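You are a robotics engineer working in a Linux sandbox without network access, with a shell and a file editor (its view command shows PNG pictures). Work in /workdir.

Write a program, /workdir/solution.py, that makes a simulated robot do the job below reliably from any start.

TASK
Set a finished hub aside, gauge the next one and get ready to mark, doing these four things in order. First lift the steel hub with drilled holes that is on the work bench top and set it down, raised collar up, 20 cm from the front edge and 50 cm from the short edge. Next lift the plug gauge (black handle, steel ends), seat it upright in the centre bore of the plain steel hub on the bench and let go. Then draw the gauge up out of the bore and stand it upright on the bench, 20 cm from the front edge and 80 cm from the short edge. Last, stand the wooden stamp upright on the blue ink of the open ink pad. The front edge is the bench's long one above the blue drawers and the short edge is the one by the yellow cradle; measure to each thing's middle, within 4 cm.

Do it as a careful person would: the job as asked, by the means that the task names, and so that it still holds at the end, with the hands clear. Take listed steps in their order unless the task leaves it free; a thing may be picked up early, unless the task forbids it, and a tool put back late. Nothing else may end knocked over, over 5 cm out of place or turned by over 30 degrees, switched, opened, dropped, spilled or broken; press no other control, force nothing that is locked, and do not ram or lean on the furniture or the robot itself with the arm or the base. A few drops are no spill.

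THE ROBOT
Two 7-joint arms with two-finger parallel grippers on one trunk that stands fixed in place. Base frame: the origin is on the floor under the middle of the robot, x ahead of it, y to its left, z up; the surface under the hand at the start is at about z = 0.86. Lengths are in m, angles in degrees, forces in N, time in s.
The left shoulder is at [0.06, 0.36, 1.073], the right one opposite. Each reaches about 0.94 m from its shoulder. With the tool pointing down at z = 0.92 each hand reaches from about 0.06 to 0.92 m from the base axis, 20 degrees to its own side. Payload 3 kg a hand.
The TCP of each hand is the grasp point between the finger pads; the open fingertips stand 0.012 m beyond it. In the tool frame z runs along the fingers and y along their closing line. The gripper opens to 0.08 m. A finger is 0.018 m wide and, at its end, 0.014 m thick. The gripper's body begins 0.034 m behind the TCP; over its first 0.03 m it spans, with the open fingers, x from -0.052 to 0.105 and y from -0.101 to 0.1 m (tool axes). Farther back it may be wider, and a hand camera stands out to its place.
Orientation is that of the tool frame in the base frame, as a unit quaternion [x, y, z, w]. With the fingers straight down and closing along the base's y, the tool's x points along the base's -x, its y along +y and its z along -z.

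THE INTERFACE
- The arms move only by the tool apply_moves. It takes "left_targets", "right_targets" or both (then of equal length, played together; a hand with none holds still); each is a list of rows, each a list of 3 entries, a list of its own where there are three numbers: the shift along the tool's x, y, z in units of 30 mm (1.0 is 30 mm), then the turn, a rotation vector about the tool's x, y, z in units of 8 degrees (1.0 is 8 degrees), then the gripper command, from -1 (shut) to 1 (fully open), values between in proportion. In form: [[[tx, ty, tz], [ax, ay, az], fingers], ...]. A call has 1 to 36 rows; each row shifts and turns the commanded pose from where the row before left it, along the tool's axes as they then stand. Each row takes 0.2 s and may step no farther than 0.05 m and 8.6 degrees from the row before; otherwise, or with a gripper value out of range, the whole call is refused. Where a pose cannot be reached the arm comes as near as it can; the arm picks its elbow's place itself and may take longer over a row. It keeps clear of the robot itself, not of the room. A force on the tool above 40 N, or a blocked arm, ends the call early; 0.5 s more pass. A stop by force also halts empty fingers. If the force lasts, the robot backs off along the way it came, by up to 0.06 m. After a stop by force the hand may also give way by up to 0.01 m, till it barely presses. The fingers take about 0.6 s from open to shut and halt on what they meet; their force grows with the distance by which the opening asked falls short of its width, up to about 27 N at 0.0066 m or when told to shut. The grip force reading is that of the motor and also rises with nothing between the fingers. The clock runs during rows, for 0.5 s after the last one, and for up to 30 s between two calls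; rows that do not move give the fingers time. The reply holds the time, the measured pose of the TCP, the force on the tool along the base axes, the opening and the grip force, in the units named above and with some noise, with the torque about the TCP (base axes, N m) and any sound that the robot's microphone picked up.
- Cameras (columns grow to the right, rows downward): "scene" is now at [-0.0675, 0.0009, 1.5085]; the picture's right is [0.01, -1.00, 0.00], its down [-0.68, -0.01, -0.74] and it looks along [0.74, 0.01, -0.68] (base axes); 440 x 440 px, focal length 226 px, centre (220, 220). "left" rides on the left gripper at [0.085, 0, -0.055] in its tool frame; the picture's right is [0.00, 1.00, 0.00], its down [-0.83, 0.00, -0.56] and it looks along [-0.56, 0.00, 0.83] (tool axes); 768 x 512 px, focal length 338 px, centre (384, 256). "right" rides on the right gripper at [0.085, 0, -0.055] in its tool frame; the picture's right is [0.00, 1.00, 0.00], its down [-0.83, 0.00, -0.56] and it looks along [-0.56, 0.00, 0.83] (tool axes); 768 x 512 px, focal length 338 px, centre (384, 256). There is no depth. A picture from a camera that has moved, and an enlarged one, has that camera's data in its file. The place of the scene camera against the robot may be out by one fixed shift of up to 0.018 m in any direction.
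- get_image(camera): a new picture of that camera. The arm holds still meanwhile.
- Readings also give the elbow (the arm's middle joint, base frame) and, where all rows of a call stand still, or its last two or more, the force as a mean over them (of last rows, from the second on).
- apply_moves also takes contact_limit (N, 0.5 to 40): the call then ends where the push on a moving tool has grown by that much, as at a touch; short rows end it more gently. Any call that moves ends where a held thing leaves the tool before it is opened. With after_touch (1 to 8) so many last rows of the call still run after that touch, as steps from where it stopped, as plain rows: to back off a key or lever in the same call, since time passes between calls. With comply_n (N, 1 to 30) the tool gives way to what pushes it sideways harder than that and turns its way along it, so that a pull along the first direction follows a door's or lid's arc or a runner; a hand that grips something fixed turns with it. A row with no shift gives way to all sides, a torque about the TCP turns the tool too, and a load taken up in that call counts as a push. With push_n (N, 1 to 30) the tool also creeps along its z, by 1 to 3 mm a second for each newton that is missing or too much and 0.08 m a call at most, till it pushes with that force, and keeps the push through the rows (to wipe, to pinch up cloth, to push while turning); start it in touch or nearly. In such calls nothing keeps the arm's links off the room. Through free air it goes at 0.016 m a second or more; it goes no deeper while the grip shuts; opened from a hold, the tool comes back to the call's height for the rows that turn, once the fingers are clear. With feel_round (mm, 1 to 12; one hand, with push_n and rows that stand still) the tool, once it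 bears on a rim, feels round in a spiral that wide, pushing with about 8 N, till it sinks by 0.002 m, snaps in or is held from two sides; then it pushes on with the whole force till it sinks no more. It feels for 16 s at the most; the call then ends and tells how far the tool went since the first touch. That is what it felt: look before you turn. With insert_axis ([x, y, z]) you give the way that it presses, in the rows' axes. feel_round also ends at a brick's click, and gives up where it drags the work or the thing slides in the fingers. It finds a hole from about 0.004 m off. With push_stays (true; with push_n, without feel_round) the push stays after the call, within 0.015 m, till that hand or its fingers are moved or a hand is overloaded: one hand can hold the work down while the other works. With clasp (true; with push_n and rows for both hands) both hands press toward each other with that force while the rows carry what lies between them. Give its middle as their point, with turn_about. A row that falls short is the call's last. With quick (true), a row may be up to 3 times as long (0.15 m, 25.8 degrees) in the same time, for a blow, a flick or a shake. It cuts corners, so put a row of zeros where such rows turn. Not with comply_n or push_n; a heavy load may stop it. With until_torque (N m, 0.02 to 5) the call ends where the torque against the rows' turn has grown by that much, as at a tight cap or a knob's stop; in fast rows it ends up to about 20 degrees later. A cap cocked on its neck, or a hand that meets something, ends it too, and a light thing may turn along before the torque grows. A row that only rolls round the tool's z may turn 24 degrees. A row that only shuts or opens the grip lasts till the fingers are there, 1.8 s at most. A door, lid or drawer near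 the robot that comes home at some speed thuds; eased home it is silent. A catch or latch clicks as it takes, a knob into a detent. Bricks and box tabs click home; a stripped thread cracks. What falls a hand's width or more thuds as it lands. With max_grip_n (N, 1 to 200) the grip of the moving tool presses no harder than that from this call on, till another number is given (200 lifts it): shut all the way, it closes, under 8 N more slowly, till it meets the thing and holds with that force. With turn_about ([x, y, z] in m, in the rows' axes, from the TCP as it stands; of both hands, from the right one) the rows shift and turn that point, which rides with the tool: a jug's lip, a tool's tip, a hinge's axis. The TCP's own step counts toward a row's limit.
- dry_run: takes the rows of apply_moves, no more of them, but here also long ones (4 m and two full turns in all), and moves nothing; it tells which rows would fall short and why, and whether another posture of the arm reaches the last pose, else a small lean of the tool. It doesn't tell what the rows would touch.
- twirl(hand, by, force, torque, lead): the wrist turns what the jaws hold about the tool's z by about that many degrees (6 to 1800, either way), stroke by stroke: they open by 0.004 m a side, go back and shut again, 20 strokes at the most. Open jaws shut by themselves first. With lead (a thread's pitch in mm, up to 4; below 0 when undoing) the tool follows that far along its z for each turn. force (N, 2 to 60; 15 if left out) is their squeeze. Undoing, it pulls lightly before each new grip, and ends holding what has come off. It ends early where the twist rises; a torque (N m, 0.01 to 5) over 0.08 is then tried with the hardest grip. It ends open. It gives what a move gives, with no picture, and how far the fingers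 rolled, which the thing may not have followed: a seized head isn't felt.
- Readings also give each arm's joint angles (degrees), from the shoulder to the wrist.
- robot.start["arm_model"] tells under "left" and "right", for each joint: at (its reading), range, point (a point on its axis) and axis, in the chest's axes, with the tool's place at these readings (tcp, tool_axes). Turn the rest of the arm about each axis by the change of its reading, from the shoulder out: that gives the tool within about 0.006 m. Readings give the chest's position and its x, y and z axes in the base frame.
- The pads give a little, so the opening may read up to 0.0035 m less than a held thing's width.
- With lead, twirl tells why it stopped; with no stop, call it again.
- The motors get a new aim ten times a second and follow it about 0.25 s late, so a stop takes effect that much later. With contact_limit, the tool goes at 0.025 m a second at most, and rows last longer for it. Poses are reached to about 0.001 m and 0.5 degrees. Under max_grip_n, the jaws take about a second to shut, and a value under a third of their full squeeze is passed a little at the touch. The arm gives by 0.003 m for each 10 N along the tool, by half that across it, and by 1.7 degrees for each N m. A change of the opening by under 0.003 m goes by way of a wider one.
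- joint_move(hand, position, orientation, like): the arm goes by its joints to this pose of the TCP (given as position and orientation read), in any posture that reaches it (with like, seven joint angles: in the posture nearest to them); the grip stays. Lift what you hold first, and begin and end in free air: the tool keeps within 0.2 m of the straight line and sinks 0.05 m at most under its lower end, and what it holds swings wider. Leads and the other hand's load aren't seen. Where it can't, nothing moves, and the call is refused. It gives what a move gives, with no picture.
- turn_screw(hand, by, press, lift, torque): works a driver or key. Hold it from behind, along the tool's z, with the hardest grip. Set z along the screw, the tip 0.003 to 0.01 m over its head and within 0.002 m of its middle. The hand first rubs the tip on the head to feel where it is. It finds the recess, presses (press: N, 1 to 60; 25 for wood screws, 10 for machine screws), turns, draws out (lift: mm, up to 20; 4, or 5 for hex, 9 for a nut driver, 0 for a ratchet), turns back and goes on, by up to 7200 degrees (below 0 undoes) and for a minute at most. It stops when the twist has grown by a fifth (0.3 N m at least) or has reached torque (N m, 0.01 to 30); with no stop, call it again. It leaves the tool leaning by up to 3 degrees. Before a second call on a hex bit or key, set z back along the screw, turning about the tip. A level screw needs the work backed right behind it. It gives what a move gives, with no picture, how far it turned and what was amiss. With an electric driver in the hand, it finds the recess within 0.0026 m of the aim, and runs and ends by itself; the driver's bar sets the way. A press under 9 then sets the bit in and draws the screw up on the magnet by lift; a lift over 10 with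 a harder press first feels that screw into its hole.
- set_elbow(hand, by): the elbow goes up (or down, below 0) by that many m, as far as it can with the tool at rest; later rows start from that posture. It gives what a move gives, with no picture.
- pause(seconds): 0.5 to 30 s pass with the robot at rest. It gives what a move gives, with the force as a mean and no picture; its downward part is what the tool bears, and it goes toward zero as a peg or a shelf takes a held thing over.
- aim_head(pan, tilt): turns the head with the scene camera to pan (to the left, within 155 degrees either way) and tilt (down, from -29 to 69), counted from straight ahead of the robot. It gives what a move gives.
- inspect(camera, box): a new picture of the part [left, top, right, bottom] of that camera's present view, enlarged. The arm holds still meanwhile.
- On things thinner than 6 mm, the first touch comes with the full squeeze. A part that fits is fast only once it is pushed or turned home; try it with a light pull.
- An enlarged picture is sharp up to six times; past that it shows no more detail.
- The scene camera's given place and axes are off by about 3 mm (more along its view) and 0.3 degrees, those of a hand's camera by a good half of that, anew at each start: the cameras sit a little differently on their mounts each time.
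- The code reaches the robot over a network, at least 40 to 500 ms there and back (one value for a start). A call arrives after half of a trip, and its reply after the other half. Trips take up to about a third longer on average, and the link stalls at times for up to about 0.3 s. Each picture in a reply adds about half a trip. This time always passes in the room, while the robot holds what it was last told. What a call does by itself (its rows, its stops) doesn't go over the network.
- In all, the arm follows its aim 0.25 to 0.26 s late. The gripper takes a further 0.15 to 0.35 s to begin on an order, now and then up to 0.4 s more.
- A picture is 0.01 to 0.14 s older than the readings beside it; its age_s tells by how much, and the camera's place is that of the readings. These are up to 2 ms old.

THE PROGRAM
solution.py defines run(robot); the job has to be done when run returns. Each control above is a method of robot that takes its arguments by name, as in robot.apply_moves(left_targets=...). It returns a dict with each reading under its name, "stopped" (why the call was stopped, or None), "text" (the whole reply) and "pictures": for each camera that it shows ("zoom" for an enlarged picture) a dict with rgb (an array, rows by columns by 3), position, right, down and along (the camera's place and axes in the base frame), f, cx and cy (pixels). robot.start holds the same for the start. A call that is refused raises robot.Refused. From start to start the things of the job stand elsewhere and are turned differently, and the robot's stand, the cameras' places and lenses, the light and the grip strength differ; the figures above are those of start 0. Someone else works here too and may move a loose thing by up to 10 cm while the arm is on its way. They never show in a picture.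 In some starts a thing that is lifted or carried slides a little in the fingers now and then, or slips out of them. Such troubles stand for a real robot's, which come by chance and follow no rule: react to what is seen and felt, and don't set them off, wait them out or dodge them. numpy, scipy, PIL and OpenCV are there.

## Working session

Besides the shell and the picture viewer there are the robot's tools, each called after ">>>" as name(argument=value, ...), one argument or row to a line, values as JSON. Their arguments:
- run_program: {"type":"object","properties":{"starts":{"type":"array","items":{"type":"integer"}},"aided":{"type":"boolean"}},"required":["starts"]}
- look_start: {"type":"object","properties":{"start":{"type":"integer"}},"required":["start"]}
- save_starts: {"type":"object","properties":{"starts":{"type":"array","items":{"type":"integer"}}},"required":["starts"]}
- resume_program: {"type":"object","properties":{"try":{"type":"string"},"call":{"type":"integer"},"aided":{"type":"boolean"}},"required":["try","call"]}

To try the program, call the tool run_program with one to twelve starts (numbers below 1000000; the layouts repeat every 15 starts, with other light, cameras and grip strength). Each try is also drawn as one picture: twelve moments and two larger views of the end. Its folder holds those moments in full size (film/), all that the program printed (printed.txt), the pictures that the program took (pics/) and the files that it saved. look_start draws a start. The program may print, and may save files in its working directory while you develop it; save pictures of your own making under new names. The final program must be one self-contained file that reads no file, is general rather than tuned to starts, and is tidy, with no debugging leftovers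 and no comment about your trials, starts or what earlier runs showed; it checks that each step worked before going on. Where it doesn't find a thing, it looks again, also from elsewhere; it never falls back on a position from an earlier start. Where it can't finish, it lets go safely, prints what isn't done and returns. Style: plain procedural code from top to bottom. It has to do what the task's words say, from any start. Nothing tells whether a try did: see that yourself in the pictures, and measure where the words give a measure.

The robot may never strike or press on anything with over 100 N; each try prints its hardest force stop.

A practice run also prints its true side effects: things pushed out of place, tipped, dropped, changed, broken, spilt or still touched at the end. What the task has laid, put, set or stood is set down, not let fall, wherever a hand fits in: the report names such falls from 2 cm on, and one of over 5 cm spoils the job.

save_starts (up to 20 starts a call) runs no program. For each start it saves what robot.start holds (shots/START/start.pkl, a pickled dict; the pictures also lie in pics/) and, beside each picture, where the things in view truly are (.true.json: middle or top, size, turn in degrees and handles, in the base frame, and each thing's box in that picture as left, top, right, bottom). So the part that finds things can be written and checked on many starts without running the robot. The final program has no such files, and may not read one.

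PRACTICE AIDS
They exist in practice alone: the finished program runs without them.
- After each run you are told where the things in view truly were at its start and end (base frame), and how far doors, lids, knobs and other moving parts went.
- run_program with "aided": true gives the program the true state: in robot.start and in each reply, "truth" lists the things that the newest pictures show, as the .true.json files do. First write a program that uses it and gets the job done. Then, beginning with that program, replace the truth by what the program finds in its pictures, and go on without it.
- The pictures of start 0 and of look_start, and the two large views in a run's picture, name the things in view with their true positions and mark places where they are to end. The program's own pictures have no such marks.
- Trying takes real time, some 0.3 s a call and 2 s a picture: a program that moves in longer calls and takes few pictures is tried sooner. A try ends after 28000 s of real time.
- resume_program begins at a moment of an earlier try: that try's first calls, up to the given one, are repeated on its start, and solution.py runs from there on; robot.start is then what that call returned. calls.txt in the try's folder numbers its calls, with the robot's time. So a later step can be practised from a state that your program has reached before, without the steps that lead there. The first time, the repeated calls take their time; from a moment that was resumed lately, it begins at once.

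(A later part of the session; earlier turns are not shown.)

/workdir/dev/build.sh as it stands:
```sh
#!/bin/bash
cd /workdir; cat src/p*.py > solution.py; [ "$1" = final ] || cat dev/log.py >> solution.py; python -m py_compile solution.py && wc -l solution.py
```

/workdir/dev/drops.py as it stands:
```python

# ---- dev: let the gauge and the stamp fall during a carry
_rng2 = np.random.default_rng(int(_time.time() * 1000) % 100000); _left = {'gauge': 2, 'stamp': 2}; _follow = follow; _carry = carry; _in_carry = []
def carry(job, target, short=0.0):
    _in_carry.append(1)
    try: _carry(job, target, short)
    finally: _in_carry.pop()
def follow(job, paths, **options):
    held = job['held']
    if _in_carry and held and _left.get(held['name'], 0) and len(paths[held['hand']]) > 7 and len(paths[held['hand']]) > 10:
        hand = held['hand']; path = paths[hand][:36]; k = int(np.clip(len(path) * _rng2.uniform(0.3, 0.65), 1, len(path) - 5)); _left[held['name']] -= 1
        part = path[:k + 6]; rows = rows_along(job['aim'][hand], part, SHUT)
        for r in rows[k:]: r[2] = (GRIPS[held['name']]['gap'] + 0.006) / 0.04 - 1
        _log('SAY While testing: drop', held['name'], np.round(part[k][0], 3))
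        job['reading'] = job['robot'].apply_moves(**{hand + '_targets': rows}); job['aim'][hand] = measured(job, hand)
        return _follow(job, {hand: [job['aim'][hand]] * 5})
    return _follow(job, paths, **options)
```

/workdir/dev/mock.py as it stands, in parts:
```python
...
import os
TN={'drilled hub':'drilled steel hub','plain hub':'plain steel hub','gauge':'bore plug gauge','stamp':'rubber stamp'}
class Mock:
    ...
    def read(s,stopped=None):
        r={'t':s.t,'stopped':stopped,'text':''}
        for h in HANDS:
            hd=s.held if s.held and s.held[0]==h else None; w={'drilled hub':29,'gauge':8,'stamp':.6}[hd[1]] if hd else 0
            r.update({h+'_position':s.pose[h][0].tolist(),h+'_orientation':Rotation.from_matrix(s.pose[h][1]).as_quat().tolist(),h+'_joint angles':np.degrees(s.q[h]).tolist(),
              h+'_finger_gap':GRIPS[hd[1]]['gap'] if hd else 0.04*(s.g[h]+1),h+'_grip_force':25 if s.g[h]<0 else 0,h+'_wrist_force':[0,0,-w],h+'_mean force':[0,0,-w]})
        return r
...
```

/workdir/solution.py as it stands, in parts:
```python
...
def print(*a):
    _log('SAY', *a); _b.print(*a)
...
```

```bash
cd /workdir && tail -16 runs/061_start10/log.txt | cut -c1-230
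```

```text
STUCK? [75.0, 58.7, 7.8, 63.6, -78.5, 106.3, -54.7]
      dry: REACH ['left hand out of reach, approached as far as the arm can: row 3 (row 3: the arm would meet the other arm; short by 0.025 m and 0.0 degrees)']
   #22 t=76.4 l n=36  [ 390.1 -262.3  992.6] F[-0.2  0.1  0.3] gap 80.0 N0  
SAY expected a hand fell short of its pose
      dry: left hand would fall short: row 1, 2, 3, 4, 5, 6, 7, 8, 9, 10, 11, 12, 13, 14, 15, 16, 17, 18, 19, 20, 21 (row 1: the arm would meet the other arm; short by 0.003 m and 0.0 degrees; no clear posture reaches the last pos
      dry: left hand would fall short: row 1, 2, 3, 4, 5, 6, 7, 8, 9, 10, 11, 12, 13, 14 (row 1: the arm would meet the other arm; short by 0.003 m and 0.0 degrees; no clear posture reaches the last pose from here)
      dry: left hand would fall short: row 1, 2, 3, 4, 5, 6, 7, 8, 9, 10 (row 1: the arm would meet the other arm; short by 0.003 m and 0.0 degrees; no clear posture reaches the last pose from here)
      dry: left hand would fall short: row 2, 3, 4, 5, 6, 7, 8, 9, 10, 11, 12, 13 (row 2: the arm would meet the other arm; short by 0.004 m and 0.0 degrees; no clear posture reaches the last pose from here; it does with the tool 
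      dry: WAYOUT left None [50. 80. 50.] lean 83 share -0.4
   #28 t=82.1 l n=12  [ 436.9 -179.4 1042.7] F[-0.6  0.4 -0.4] gap 80.0 N0  
   #29 t=90.5 l n=36  [ 391.2  385.  1223.7] F[0.3 0.7 0.9] gap 80.0 N0  
   #30 t=94.9 l n=17  [ 378.1  561.7 1248.7] F[ 0.3  0.2 -0.7] gap 80.0 N0  
AFTER [0.3781, 0.5617, 1.2487] [29.7, -47.5, -39.1, 121.9, -27.9, 97.4, -2.9]
SAY All four steps are done.
CPU 35 MB 305
END t 94.9 calls 30 pics 10
```

```bash
cd /workdir && export OMP_NUM_THREADS=1 && (python dev/mock.py 0 1 2 3 4 5 6 7 > /tmp/m1.txt 2>&1 & python dev/mock.py 8 9 10 11 12 13 14 > /tmp/m2.txt 2>&1; wait); cat /tmp/m1.txt /tmp/m2.txt | tr -s ' ' | tr '\n' ' ' | sed 's/start /\nstart /g; s/PLAN //g; s/drilled hub/hub/g' | cut -c1-330
```

```text
start 0  hub left cost 0.3 lean 0   gauge left cost 0.0 lean 20   gauge left cost 0.0 lean 20   gauge left cost 0.0 lean 20   stamp right cost 1.6 lean 15  All four steps are done.  t 179 calls 70 cpu 15 
start 1  hub left cost 0.0 lean 0   gauge right cost 0.0 lean 20   gauge right cost 0.0 lean 20   gauge right cost 0.0 lean 20   stamp right cost 0.5 lean 15  All four steps are done.  t 175 calls 70 cpu 42 
start 2  hub left cost 1.5 lean 0   gauge right cost 1.6 lean 30   gauge right cost 1.6 lean 30   gauge right cost 0.0 lean 20   stamp left cost 1.0 lean 15  All four steps are done.  t 194 calls 72 cpu 18 
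start 3  hub left cost 0.2 lean 0   gauge left cost 0.0 lean 20   gauge left cost 0.0 lean 20   gauge left cost 0.0 lean 20   stamp right cost 1.6 lean 15  All four steps are done.  t 178 calls 70 cpu 24 
start 4  hub left cost 0.6 lean 0   gauge right cost 0.0 lean 20   gauge right cost 0.0 lean 20   gauge right cost 0.0 lean 20   stamp right cost 3.1 lean 15  All four steps are done.  t 190 calls 71 cpu 36 
start 5  hub left cost 0.0 lean 0   gauge left cost 0.0 lean 20   gauge left cost 0.0 lean 20   gauge left cost 0.0 lean 20   stamp right cost 1.4 lean 15  All four steps are done.  t 184 calls 72 cpu 22 
start 6  hub left cost 0.0 lean 0   gauge right cost 0.0 lean 20   gauge right cost 0.0 lean 20   gauge right cost 0.0 lean 20   stamp right cost 0.7 lean 15  All four steps are done.  t 178 calls 70 cpu 35 
start 7  hub left cost 0.2 lean 0   gauge left cost 0.0 lean 20   gauge left cost 0.0 lean 20   gauge left cost 0.0 lean 20   stamp left cost 0.8 lean 15  All four steps are done.  t 173 calls 70 cpu 15 
start 8  hub left cost 0.0 lean 0   gauge right cost 0.4 lean 20   gauge right cost 0.4 lean 20   gauge right cost 0.4 lean 20   stamp right cost 0.8 lean 15  All four steps are done.  t 187 calls 70 cpu 15 
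start 9  hub left cost 0.0 lean 0   gauge right cost 0.0 lean 20   gauge right cost 0.0 lean 20   gauge right cost 0.0 lean 20   stamp left cost 0.0 lean 15  All four steps are done.  t 188 calls 71 cpu 15 
start 10  hub left cost 0.0 lean 0   gauge None  gauge left cost 3.8 lean 50   gauge right cost 1.0 lean 20   gauge right cost 0.4 lean 20   stamp right cost 0.7 lean 15  All four steps are done.  t 210 calls 81 cpu 21 
start 11  hub left cost 0.3 lean 0   gauge left cost 0.0 lean 20   gauge left cost 0.0 lean 20   gauge left cost 0.0 lean 20   stamp right cost 2.1 lean 15  All four steps are done.  t 182 calls 71 cpu 34 
start 12  hub left cost 0.0 lean 0   gauge left cost 0.0 lean 20   gauge left cost 0.0 lean 20   gauge left cost 0.0 lean 20   stamp right cost 2.8 lean 15  All four steps are done.  t 175 calls 70 cpu 22 
start 13  hub left cost 0.3 lean 0   gauge right cost 0.0 lean 20   gauge right cost 0.0 lean 20   gauge right cost 0.0 lean 20   stamp left cost 0.0 lean 15  All four steps are done.  t 192 calls 72 cpu 35 
start 14  hub left cost 0.0 lean 0   gauge left cost 1.6 lean 30   gauge left cost 1.6 lean 30   gauge right cost 0.0 lean 20   stamp right cost 1.1 lean 15  All four steps are done.  t 182 calls 70 cpu 33 
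```

```bash
cd /workdir && export OMP_NUM_THREADS=1 && (timeout 560 python dev/cover.py gauge 16 0 3 > /tmp/c1.txt 2>&1 & timeout 560 python dev/cover.py stamp 10 1 10 > /tmp/c2.txt 2>&1; wait); cat /tmp/c1.txt /tmp/c2.txt
```

```text
0 none 0 high 3 shift 9 of 16 34s 
3 none 0 high 0 shift 1 of 16 46s 
1 none 0 high 0 shift 2 of 10 143s 
10 none 0 high 0 shift 2 of 10 115s 
```

```bash
cd /workdir && dev/build.sh && cat dev/drops.py >> solution.py && cat dev/scan2.sh
```

```text
1904 solution.py
#!/bin/bash
for d in "$@"; do echo "== $d"; grep -E "While testing|WAYOUT|REACH|UNSEEN|dry: [lr]|SAY While (dr|set)" $d/log.txt | cut -c1-130 | uniq -w 40; grep -E "TRUTH (bore|rubber)" $d/log.txt | awk '{t=$NF; sub(/\)/,"",t); if (t+0>20) print}' | sed 's/.*TRUTH //; s/([^>]*->//' | cut -c1-100; grep PLAN $d/log.txt | awk '{for(i=1;i<=NF;i++) if($i=="cost" && $(i+1)>4) print}'; done
```

>>> run_program(
  starts=[2,4,7,9,10,13],
  aided=true,
)

```text
start 2: the program ran to its end; ended at 791 s after 365 calls; force stops 0; side effects: none; picture: runs/062_start2/film.png
truly, at the start (base frame, m): drilled steel hub middle [0.657, 0.223, 0.877], turned 36.0 degrees; work bench top [0.64, -0.25, 0.86], turned -90.0 degrees; bore plug gauge middle [0.888, -0.098, 0.93], turned -170.0 degrees; hub bore top [0.653, -0.14, 0.86], turned 16.0 degrees; rubber stamp middle [0.338, -0.24, 0.899], turned -26.0 degrees; ink pad top [0.356, -0.374, 0.874], turned -121.0 degrees; small spray bottle trigger middle [0.861, 0.02, 1.04], turned to -0.0 degrees (shut 0.0, open 20.0); plain steel hub middle [0.653, -0.14, 0.877], turned 56.0 degrees; ink pad middle [0.387, -0.392, 0.868], turned -121.0 degrees; small spray bottle middle [0.89, 0.01, 0.972], turned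 -20.0 degrees; wire brush middle [0.89, 0.27, 0.88], turned -87.0 degrees
truly, at the end (base frame, m): drilled steel hub middle [0.422, 0.315, 0.877], turned 37.0 degrees; work bench top [0.64, -0.25, 0.86], turned -90.0 degrees; bore plug gauge middle [0.419, 0.014, 0.93], turned -170.0 degrees; hub bore top [0.653, -0.14, 0.86], turned 16.0 degrees; rubber stamp middle [0.355, -0.374, 0.913], turned -120.0 degrees; ink pad top [0.356, -0.374, 0.874], turned -121.0 degrees; feeder index button middle [0.625, -0.645, 0.93], slid to -0.0 (shut 0.0, open 0.004); ink pad middle [0.387, -0.392, 0.868], turned -121.0 degrees; mark button middle [0.625, -0.718, 0.93], slid to -0.0 (shut 0.0, open 0.004)
truly, parts that move: small spray bottle trigger turns from 0 (shut) to 20 (open) degrees: -0 at the start, -0 to -0 on the way, -0 at the end; feeder index button slides from 0 (shut) to 4 (open) mm: -0 at the start, -0 to -0 on the way, -0 at the end; mark button slides from 0 (shut) to 4 (open) mm: -0 at the start, -0 to -0 on the way, -0 at the end; left bench drawer slides from 0 (shut) to 340 (open) mm: 0 at the start, 0 to 0 on the way, 0 at the end; right bench drawer slides from 0 (shut) to 340 (open) mm: 0 at the start, 0 to 0 on the way, 0 at the end
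Trying to seat the gauge in the plain hub: the gauge is not in the fingers
Trying to seat the gauge in the plain hub: the gauge is not in the fingers
Trying to stand the gauge on the bench: the gauge is not in the fingers
Trying to stand the gauge on the bench: the gauge is not in the fingers
Trying to stand the stamp on the ink: the stamp is not in the fingers
Trying to stand the stamp on the ink: the stamp is not in the fingers
All four steps are done.

start 4: the program ran to its end; ended at 885 s after 389 calls; force stops 0; side effects: none; picture: runs/062_start4/film.png
truly, at the start (base frame, m): drilled steel hub middle [0.715, 0.107, 0.877], turned -144.0 degrees; work bench top [0.69, -0.3, 0.86], turned -90.0 degrees; bore plug gauge middle [0.529, 0.099, 0.93], turned 7.0 degrees; hub bore top [0.7, -0.247, 0.86], turned -126.0 degrees; rubber stamp middle [0.421, -0.172, 0.899], turned 111.0 degrees; ink pad top [0.599, -0.42, 0.874], turned 156.0 degrees; ink pad middle [0.584, -0.453, 0.868], turned 156.0 degrees; plain steel hub middle [0.7, -0.247, 0.877], turned -86.0 degrees
truly, at the end (base frame, m): drilled steel hub middle [0.47, 0.27, 0.877], turned -143.0 degrees; work bench top [0.69, -0.3, 0.86], turned -90.0 degrees; bore plug gauge middle [0.469, -0.029, 0.93], turned -34.0 degrees; hub bore top [0.7, -0.247, 0.86], turned -126.0 degrees; rubber stamp middle [0.599, -0.417, 0.913], turned -24.0 degrees; ink pad top [0.599, -0.42, 0.874], turned 156.0 degrees
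truly, parts that move: small spray bottle trigger turns from 0 (shut) to 20 (open) degrees: -0 at the start, -0 to -0 on the way, -0 at the end; left bench drawer slides from 0 (shut) to 340 (open) mm: 0 at the start, 0 to 0 on the way, 0 at the end; right bench drawer slides from 0 (shut) to 340 (open) mm: 0 at the start, 0 to 0 on the way, 0 at the end; feeder index button slides from 0 (shut) to 4 (open) mm: -0 at the start, -0 to -0 on the way, -0 at the end; mark button slides from 0 (shut) to 4 (open) mm: -0 at the start, -0 to -0 on the way, -0 at the end
Trying to seat the gauge in the plain hub: the gauge is not in the fingers
Trying to seat the gauge in the plain hub: the gauge is not in the fingers
Trying to stand the gauge on the bench: the gauge is not in the fingers
Trying to stand the stamp on the ink: the stamp is not in the fingers
Trying to stand the stamp on the ink: the stamp is not in the fingers
Trying to stand the stamp on the ink: the stamp is not in the fingers
All four steps are done.

start 7: the program ran to its end; ended at 501 s after 236 calls; force stops 0; side effects: none; picture: runs/062_start7/film.png
truly, at the start (base frame, m): drilled steel hub middle [0.764, 0.398, 0.877], turned 94.0 degrees; work bench top [0.69, -0.3, 0.86], turned -90.0 degrees; bore plug gauge middle [0.535, 0.12, 0.93], turned 132.0 degrees; hub bore top [0.706, -0.068, 0.86], turned -8.0 degrees; rubber stamp middle [0.617, -0.243, 0.899], turned 88.0 degrees; ink pad top [0.475, -0.362, 0.874], turned 35.0 degrees; ink pad middle [0.454, -0.332, 0.868], turned 35.0 degrees; plain steel hub middle [0.706, -0.068, 0.877], turned 32.0 degrees; small spray bottle trigger middle [0.911, -0.03, 1.04], turned to -0.0 degrees (shut 0.0, open 20.0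); small spray bottle middle [0.94, -0.04, 0.972], turned -20.0 degrees
truly, at the end (base frame, m): drilled steel hub middle [0.472, 0.269, 0.877], turned 94.0 degrees; work bench top [0.69, -0.3, 0.86], turned -90.0 degrees; bore plug gauge middle [0.473, -0.032, 0.93], turned 133.0 degrees; hub bore top [0.706, -0.068, 0.86], turned -8.0 degrees; rubber stamp middle [0.475, -0.36, 0.913], turned 33.0 degrees; ink pad top [0.475, -0.362, 0.874], turned 35.0 degrees; ink pad middle [0.454, -0.332, 0.868], turned 35.0 degrees
truly, parts that move: small spray bottle trigger turns from 0 (shut) to 20 (open) degrees: -0 at the start, -0 to -0 on the way, -0 at the end; left bench drawer slides from 0 (shut) to 340 (open) mm: 0 at the start, 0 to 0 on the way, 0 at the end; right bench drawer slides from 0 (shut) to 340 (open) mm: 0 at the start, 0 to 0 on the way, 0 at the end; feeder index button slides from 0 (shut) to 4 (open) mm: -0 at the start, -0 to -0 on the way, -0 at the end
Trying to stand the gauge on the bench: the gauge is not in the fingers
Trying to stand the stamp on the ink: the stamp is not in the fingers
Trying to stand the stamp on the ink: the stamp is not in the fingers
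All four steps are done.

start 9: the program ran to its end; ended at 668 s after 270 calls; force stops 0; side effects: none; picture: runs/062_start9/film.png
truly, at the start (base frame, m): drilled steel hub middle [0.818, 0.273, 0.877], turned -33.0 degrees; work bench top [0.79, -0.2, 0.86], turned -90.0 degrees; bore plug gauge middle [0.74, 0.038, 0.93], turned 148.0 degrees; hub bore top [0.873, -0.152, 0.86], turned 51.0 degrees; rubber stamp middle [0.635, -0.248, 0.899], turned 106.0 degrees; ink pad top [0.506, -0.234, 0.874], turned 106.0 degrees; ink pad middle [0.471, -0.244, 0.868], turned 106.0 degrees; plain steel hub middle [0.873, -0.152, 0.877], turned 91.0 degrees; left bench drawer middle [0.541, 0.3, 0.731], slid to 0.0 (shut 0.0, open 0.34); right bench drawer middle [0.541, -0.42, 0.731], slid to 0.0 (shut 0.0, open 0.34); feeder index button middle [0.775, -0.595, 0.93], slid to -0.0 (shut 0.0, open 0.004)
truly, at the end (base frame, m): drilled steel hub middle [0.571, 0.367, 0.877], turned -32.0 degrees; work bench top [0.79, -0.2, 0.86], turned -90.0 degrees; bore plug gauge middle [0.568, 0.069, 0.93], turned 148.0 degrees; hub bore top [0.873, -0.152, 0.86], turned 51.0 degrees; rubber stamp middle [0.505, -0.234, 0.913], turned 107.0 degrees; ink pad top [0.506, -0.234, 0.874], turned 106.0 degrees
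truly, parts that move: left bench drawer slides from 0 (shut) to 340 (open) mm: 0 at the start, 0 to 0 on the way, 0 at the end; right bench drawer slides from 0 (shut) to 340 (open) mm: 0 at the start, 0 to 0 on the way, 0 at the end; feeder index button slides from 0 (shut) to 4 (open) mm: -0 at the start, -0 to -0 on the way, -0 at the end; small spray bottle trigger turns from 0 (shut) to 20 (open) degrees: -0 at the start, -0 to -0 on the way, -0 at the end; mark button slides from 0 (shut) to 4 (open) mm: -0 at the start, -0 to -0 on the way, -0 at the end
Trying to stand the gauge on the bench: the gauge is not in the fingers
Trying to stand the gauge on the bench: the gauge is not in the fingers
Trying to stand the stamp on the ink: the stamp is not in the fingers
Trying to stand the stamp on the ink: the stamp is not in the fingers
All four steps are done.

start 10: the program ran to its end; ended at 763 s after 296 calls; force stops 0; side effects: none; picture: runs/062_start10/film.png
truly, at the start (base frame, m): drilled steel hub middle [0.757, 0.254, 0.877], turned -167.0 degrees; work bench top [0.79, -0.2, 0.86], turned -90.0 degrees; bore plug gauge middle [0.969, 0.195, 0.93], turned 55.0 degrees; hub bore top [0.852, -0.2, 0.86], turned -38.0 degrees; rubber stamp middle [0.704, -0.002, 0.899], turned -32.0 degrees; ink pad top [0.556, -0.384, 0.874], turned 100.0 degrees; plain steel hub middle [0.852, -0.2, 0.877], turned 2.0 degrees; ink pad middle [0.52, -0.39, 0.868], turned 100.0 degrees; left bench drawer middle [0.541, 0.3, 0.731], slid to 0.0 (shut 0.0, open 0.34)
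truly, at the end (base frame, m): drilled steel hub middle [0.572, 0.37, 0.877], turned -167.0 degrees; work bench top [0.79, -0.2, 0.86], turned -90.0 degrees; bore plug gauge middle [0.57, 0.069, 0.93], turned 56.0 degrees; hub bore top [0.852, -0.2, 0.86], turned -38.0 degrees; rubber stamp middle [0.554, -0.387, 0.913], turned -80.0 degrees; ink pad top [0.556, -0.384, 0.874], turned 100.0 degrees; ink pad middle [0.52, -0.39, 0.868], turned 100.0 degrees
truly, parts that move: left bench drawer slides from 0 (shut) to 340 (open) mm: 0 at the start, 0 to 0 on the way, 0 at the end; small spray bottle trigger turns from 0 (shut) to 20 (open) degrees: -0 at the start, -0 to -0 on the way, -0 at the end; right bench drawer slides from 0 (shut) to 340 (open) mm: 0 at the start, 0 to 0 on the way, 0 at the end; feeder index button slides from 0 (shut) to 4 (open) mm: -0 at the start, -0 to -0 on the way, -0 at the end
Trying to seat the gauge in the plain hub: the gauge is not in the fingers
Trying to seat the gauge in the plain hub: the gauge is not in the fingers
Trying to stand the stamp on the ink: the stamp is not in the fingers
Trying to stand the stamp on the ink: the stamp is not in the fingers
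All four steps are done.

start 13: the program ran to its end; ended at 752 s after 341 calls; force stops 0; side effects: none; picture: runs/062_start13/film.png
truly, at the start (base frame, m): drilled steel hub middle [0.704, 0.16, 0.877], turned 166.0 degrees; work bench top [0.69, -0.25, 0.86], turned -90.0 degrees; bore plug gauge middle [0.606, -0.028, 0.93], turned 167.0 degrees; hub bore top [0.779, -0.257, 0.86], turned -37.0 degrees; rubber stamp middle [0.617, -0.259, 0.899], turned 105.0 degrees; ink pad top [0.362, -0.344, 0.874], turned -74.0 degrees; ink pad middle [0.397, -0.334, 0.868], turned -74.0 degrees; left bench drawer middle [0.441, 0.25, 0.731], slid to 0.0 (shut 0.0, open 0.34); plain steel hub middle [0.779, -0.257, 0.877], turned 3.0 degrees; right bench drawer middle [0.441, -0.47, 0.731], slid to 0.0 (shut 0.0, open 0.34); wire brush middle [0.94, 0.27, 0.88], turned -87.0 degrees
truly, at the end (base frame, m): drilled steel hub middle [0.471, 0.319, 0.877], turned 166.0 degrees; work bench top [0.69, -0.25, 0.86], turned -90.0 degrees; bore plug gauge middle [0.47, 0.022, 0.93], turned 166.0 degrees; hub bore top [0.779, -0.257, 0.86], turned -37.0 degrees; rubber stamp middle [0.361, -0.344, 0.913], turned 103.0 degrees; ink pad top [0.362, -0.344, 0.874], turned -74.0 degrees; feeder index button middle [0.675, -0.645, 0.93], slid to -0.0 (shut 0.0, open 0.004); ink pad middle [0.397, -0.334, 0.868], turned -74.0 degrees
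truly, parts that move: left bench drawer slides from 0 (shut) to 340 (open) mm: 0 at the start, 0 to 0 on the way, 0 at the end; right bench drawer slides from 0 (shut) to 340 (open) mm: 0 at the start, 0 to 0 on the way, 0 at the end; feeder index button slides from 0 (shut) to 4 (open) mm: -0 at the start, -0 to -0 on the way, -0 at the end; small spray bottle trigger turns from 0 (shut) to 20 (open) degrees: -0 at the start, -0 to -0 on the way, -0 at the end; mark button slides from 0 (shut) to 4 (open) mm: -0 at the start, -0 to -0 on the way, -0 at the end
Trying to seat the gauge in the plain hub: the gauge is not in the fingers
Trying to seat the gauge in the plain hub: the gauge is not in the fingers
Trying to stand the gauge on the bench: the gauge is not in the fingers
Trying to stand the stamp on the ink: the stamp is not in the fingers
Trying to stand the stamp on the ink: the stamp is not in the fingers
Trying to stand the stamp on the ink: the stamp is not in the fingers
All four steps are done.
```

```bash
cd /workdir && ls -d runs/06* && diff -r src_v48 src | head -80; tail -5 solution.py | cut -c1-150; for d in runs/062_*; do echo "== $d"; grep -c "While testing" $d/log.txt; grep -c "not in the fingers" $d/log.txt; grep -E "WAYOUT|REACH|UNSEEN|dry: [lr]|SAY While (dr|set)|HAUL" $d/log.txt | cut -c1-170 | uniq -w 40; done
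```

```text
runs/060_start10
runs/060_start11
runs/060_start5
runs/060_start7
runs/060_start8
runs/060_start9
runs/061_start10
runs/062_start10
runs/062_start13
runs/062_start2
runs/062_start4
runs/062_start7
runs/062_start9
diff -r src_v48/p4_paths.py src/p4_paths.py
6a7
> SHOULDER_RADIUS = 0.085
194,195c195,197
<     arm = job["arms"][hand]
<     others = np.vstack([thing_spheres(job, [name]), placed(HAND_SPHERES, rest_pose(other_hand(hand)))])
---
>     arm, other = job["arms"][hand], other_hand(hand)
>     others = np.vstack([thing_spheres(job, [name]), placed(HAND_SPHERES, rest_pose(other)),
>                         [*job["arms"][other]["points"][0], SHOULDER_RADIUS]])
diff -r src_v48/p6_plans.py src/p6_plans.py
54,57c54,63
<     """A path on which the hand leaves a thing: back along the fingers or, where that is barred, more upward."""
<     start, shares = job["aim"][hand], np.array([1.0, 0.6, 0.3, -0.1])
<     goals = [shifted(start, share * (backed_off(start)[0] - start[0]) + (0.115 - 0.1 * share) * UP) for share in shares]
<     paths = [line(job["arms"][hand], start, goal, 0.01) + [goal] for goal in goals]
---
>     """A path on which the hand leaves a thing: back along the fingers or, where that is barred, more upward.
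> 
>     In free air, an arm that has come up against the other one may step to its own side instead.
>     """
>     start = job["aim"][hand]
>     back = backed_off(start)[0] - start[0]
>     ways = [(share * back + (0.115 - 0.1 * share) * UP, -3 * share) for share in (1.0, 0.6, 0.3, -0.1)]
>     if clearance(job, start[0][None], thing_spheres(job, ()))[0] > 0.06:
>         ways.append((np.array([0.05, 0.08 if hand == "left" else -0.08, 0.05]), 30))
>     paths = [line(job["arms"][hand], start, shifted(start, shift), 0.01) + [shifted(start, shift)] for shift, _ in ways]
59c65,66
<     return paths[np.argmin(costs - 3 * shares)]
---
>     costs += [cost + 60 * (not in_reach(job, hand, path)) for (_, cost), path in zip(ways, paths)]
>     return paths[np.argmin(costs)]
diff -r src_v48/p7_steps.py src/p7_steps.py
57d56
<                 job["things"][name] = dict(zip(("origin", "rotation"), held_pose(job)), floors=ON_BENCH)
141,143c140,144
<     held, job["held"] = job["held"], None
<     if held:
<         set_grip(job, hand, -GRIPS[held["name"]]["hold"])
---
>     name = job["held"] and job["held"]["name"]
>     if name:
>         job["things"][name] = dict(zip(("origin", "rotation"), held_pose(job)), floors=ON_BENCH)
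>         job["held"] = None
>         set_grip(job, hand, -GRIPS[name]["hold"])
145c146
<     follow(job, {hand: way_out(job, hand, held and held["name"])})
---
>     follow(job, {hand: way_out(job, hand, name)})
342,348c343,351
<     for hand in 2 * sorted(HANDS, key=lambda hand: job["aim"][hand][0][2]):
<         try:
<             if job["held"] or job["grip"][hand] == SHUT or job["aim"][hand][0][2] < BENCH_Z + 0.16:
<                 let_go(job, hand)
<             park(job, hand)
<         except (Trouble, job["robot"].Refused) as trouble:
<             print("While drawing back:", trouble)
---
>     for hand in sorted(HANDS, key=lambda hand: job["aim"][hand][0][2]):
>         for retry in range(3):
>             try:
>                 if retry or job["held"] or job["grip"][hand] == SHUT or job["aim"][hand][0][2] < BENCH_Z + 0.16:
>                     let_go(job, hand)
>                 park(job, hand)
>                 break
>             except (Trouble, job["robot"].Refused) as trouble:
>                 print("While drawing back:", trouble)
        for r in rows[k:]: r[2] = (GRIPS[held['name']]['gap'] + 0.006) / 0.04 - 1
        _log('SAY While testing: drop', held['name'], np.round(part[k][0], 3))
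        job['reading'] = job['robot'].apply_moves(**{hand + '_targets': rows}); job['aim'][hand] = measured(job, hand)
        return _follow(job, {hand: [job['aim'][hand]] * 5})
    return _follow(job, paths, **options)
== runs/062_start10
4
4
== runs/062_start13
4
6
== runs/062_start2
4
6
      dry: right hand would fall short: row 12 (row 12: the arm is stretched; short by 0.005 m and 0.0 degrees; no clear posture reaches the last pose from here; it does 
      dry: left hand would fall short: row 27, 28, 29, 30, 31, 32, 33, 34 (row 27: the arm would meet the other arm; short by 0.001 m and 4.0 degrees; another posture of 
      dry: WAYOUT right stamp [-14.  12. 121.] lean 77 share -0.1
== runs/062_start4
4
6
== runs/062_start7
3
3
== runs/062_start9
4
4
```

```bash
cd /workdir && dev/build.sh final && cp -r src src_v49 && cp solution.py final_v49.py && echo "long lines:" && awk 'length>120{print FILENAME": "FNR}' solution.py; echo "forbidden:"; grep -nE "open\(|pickle|truth|import os|_log|earlier run|start [0-9]" solution.py; python - <<'E'
import ast,re
src=open('/workdir/solution.py').read(); t=ast.parse(src)
names=[]
for n in t.body:
    if isinstance(n,(ast.FunctionDef,ast.ClassDef)): names.append(n.name)
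    if isinstance(n,ast.Assign):
        for x in ast.walk(n.targets[0]):
            if isinstance(x,ast.Name): names.append(x.id)
print('unused:',[n for n in names if len(re.findall(r'\b'+n+r'\b',src))<2], 'dups:',{n for n in names if names.count(n)>1})
E
python -m pyflakes solution.py 2>&1 | head; md5sum solution.py
```

```text
1826 solution.py
long lines:
forbidden:
unused: [] dups: set()
python3.13: No module named pyflakes
cd85265ef1929e0edd0d0900280b3bd8  solution.py
```

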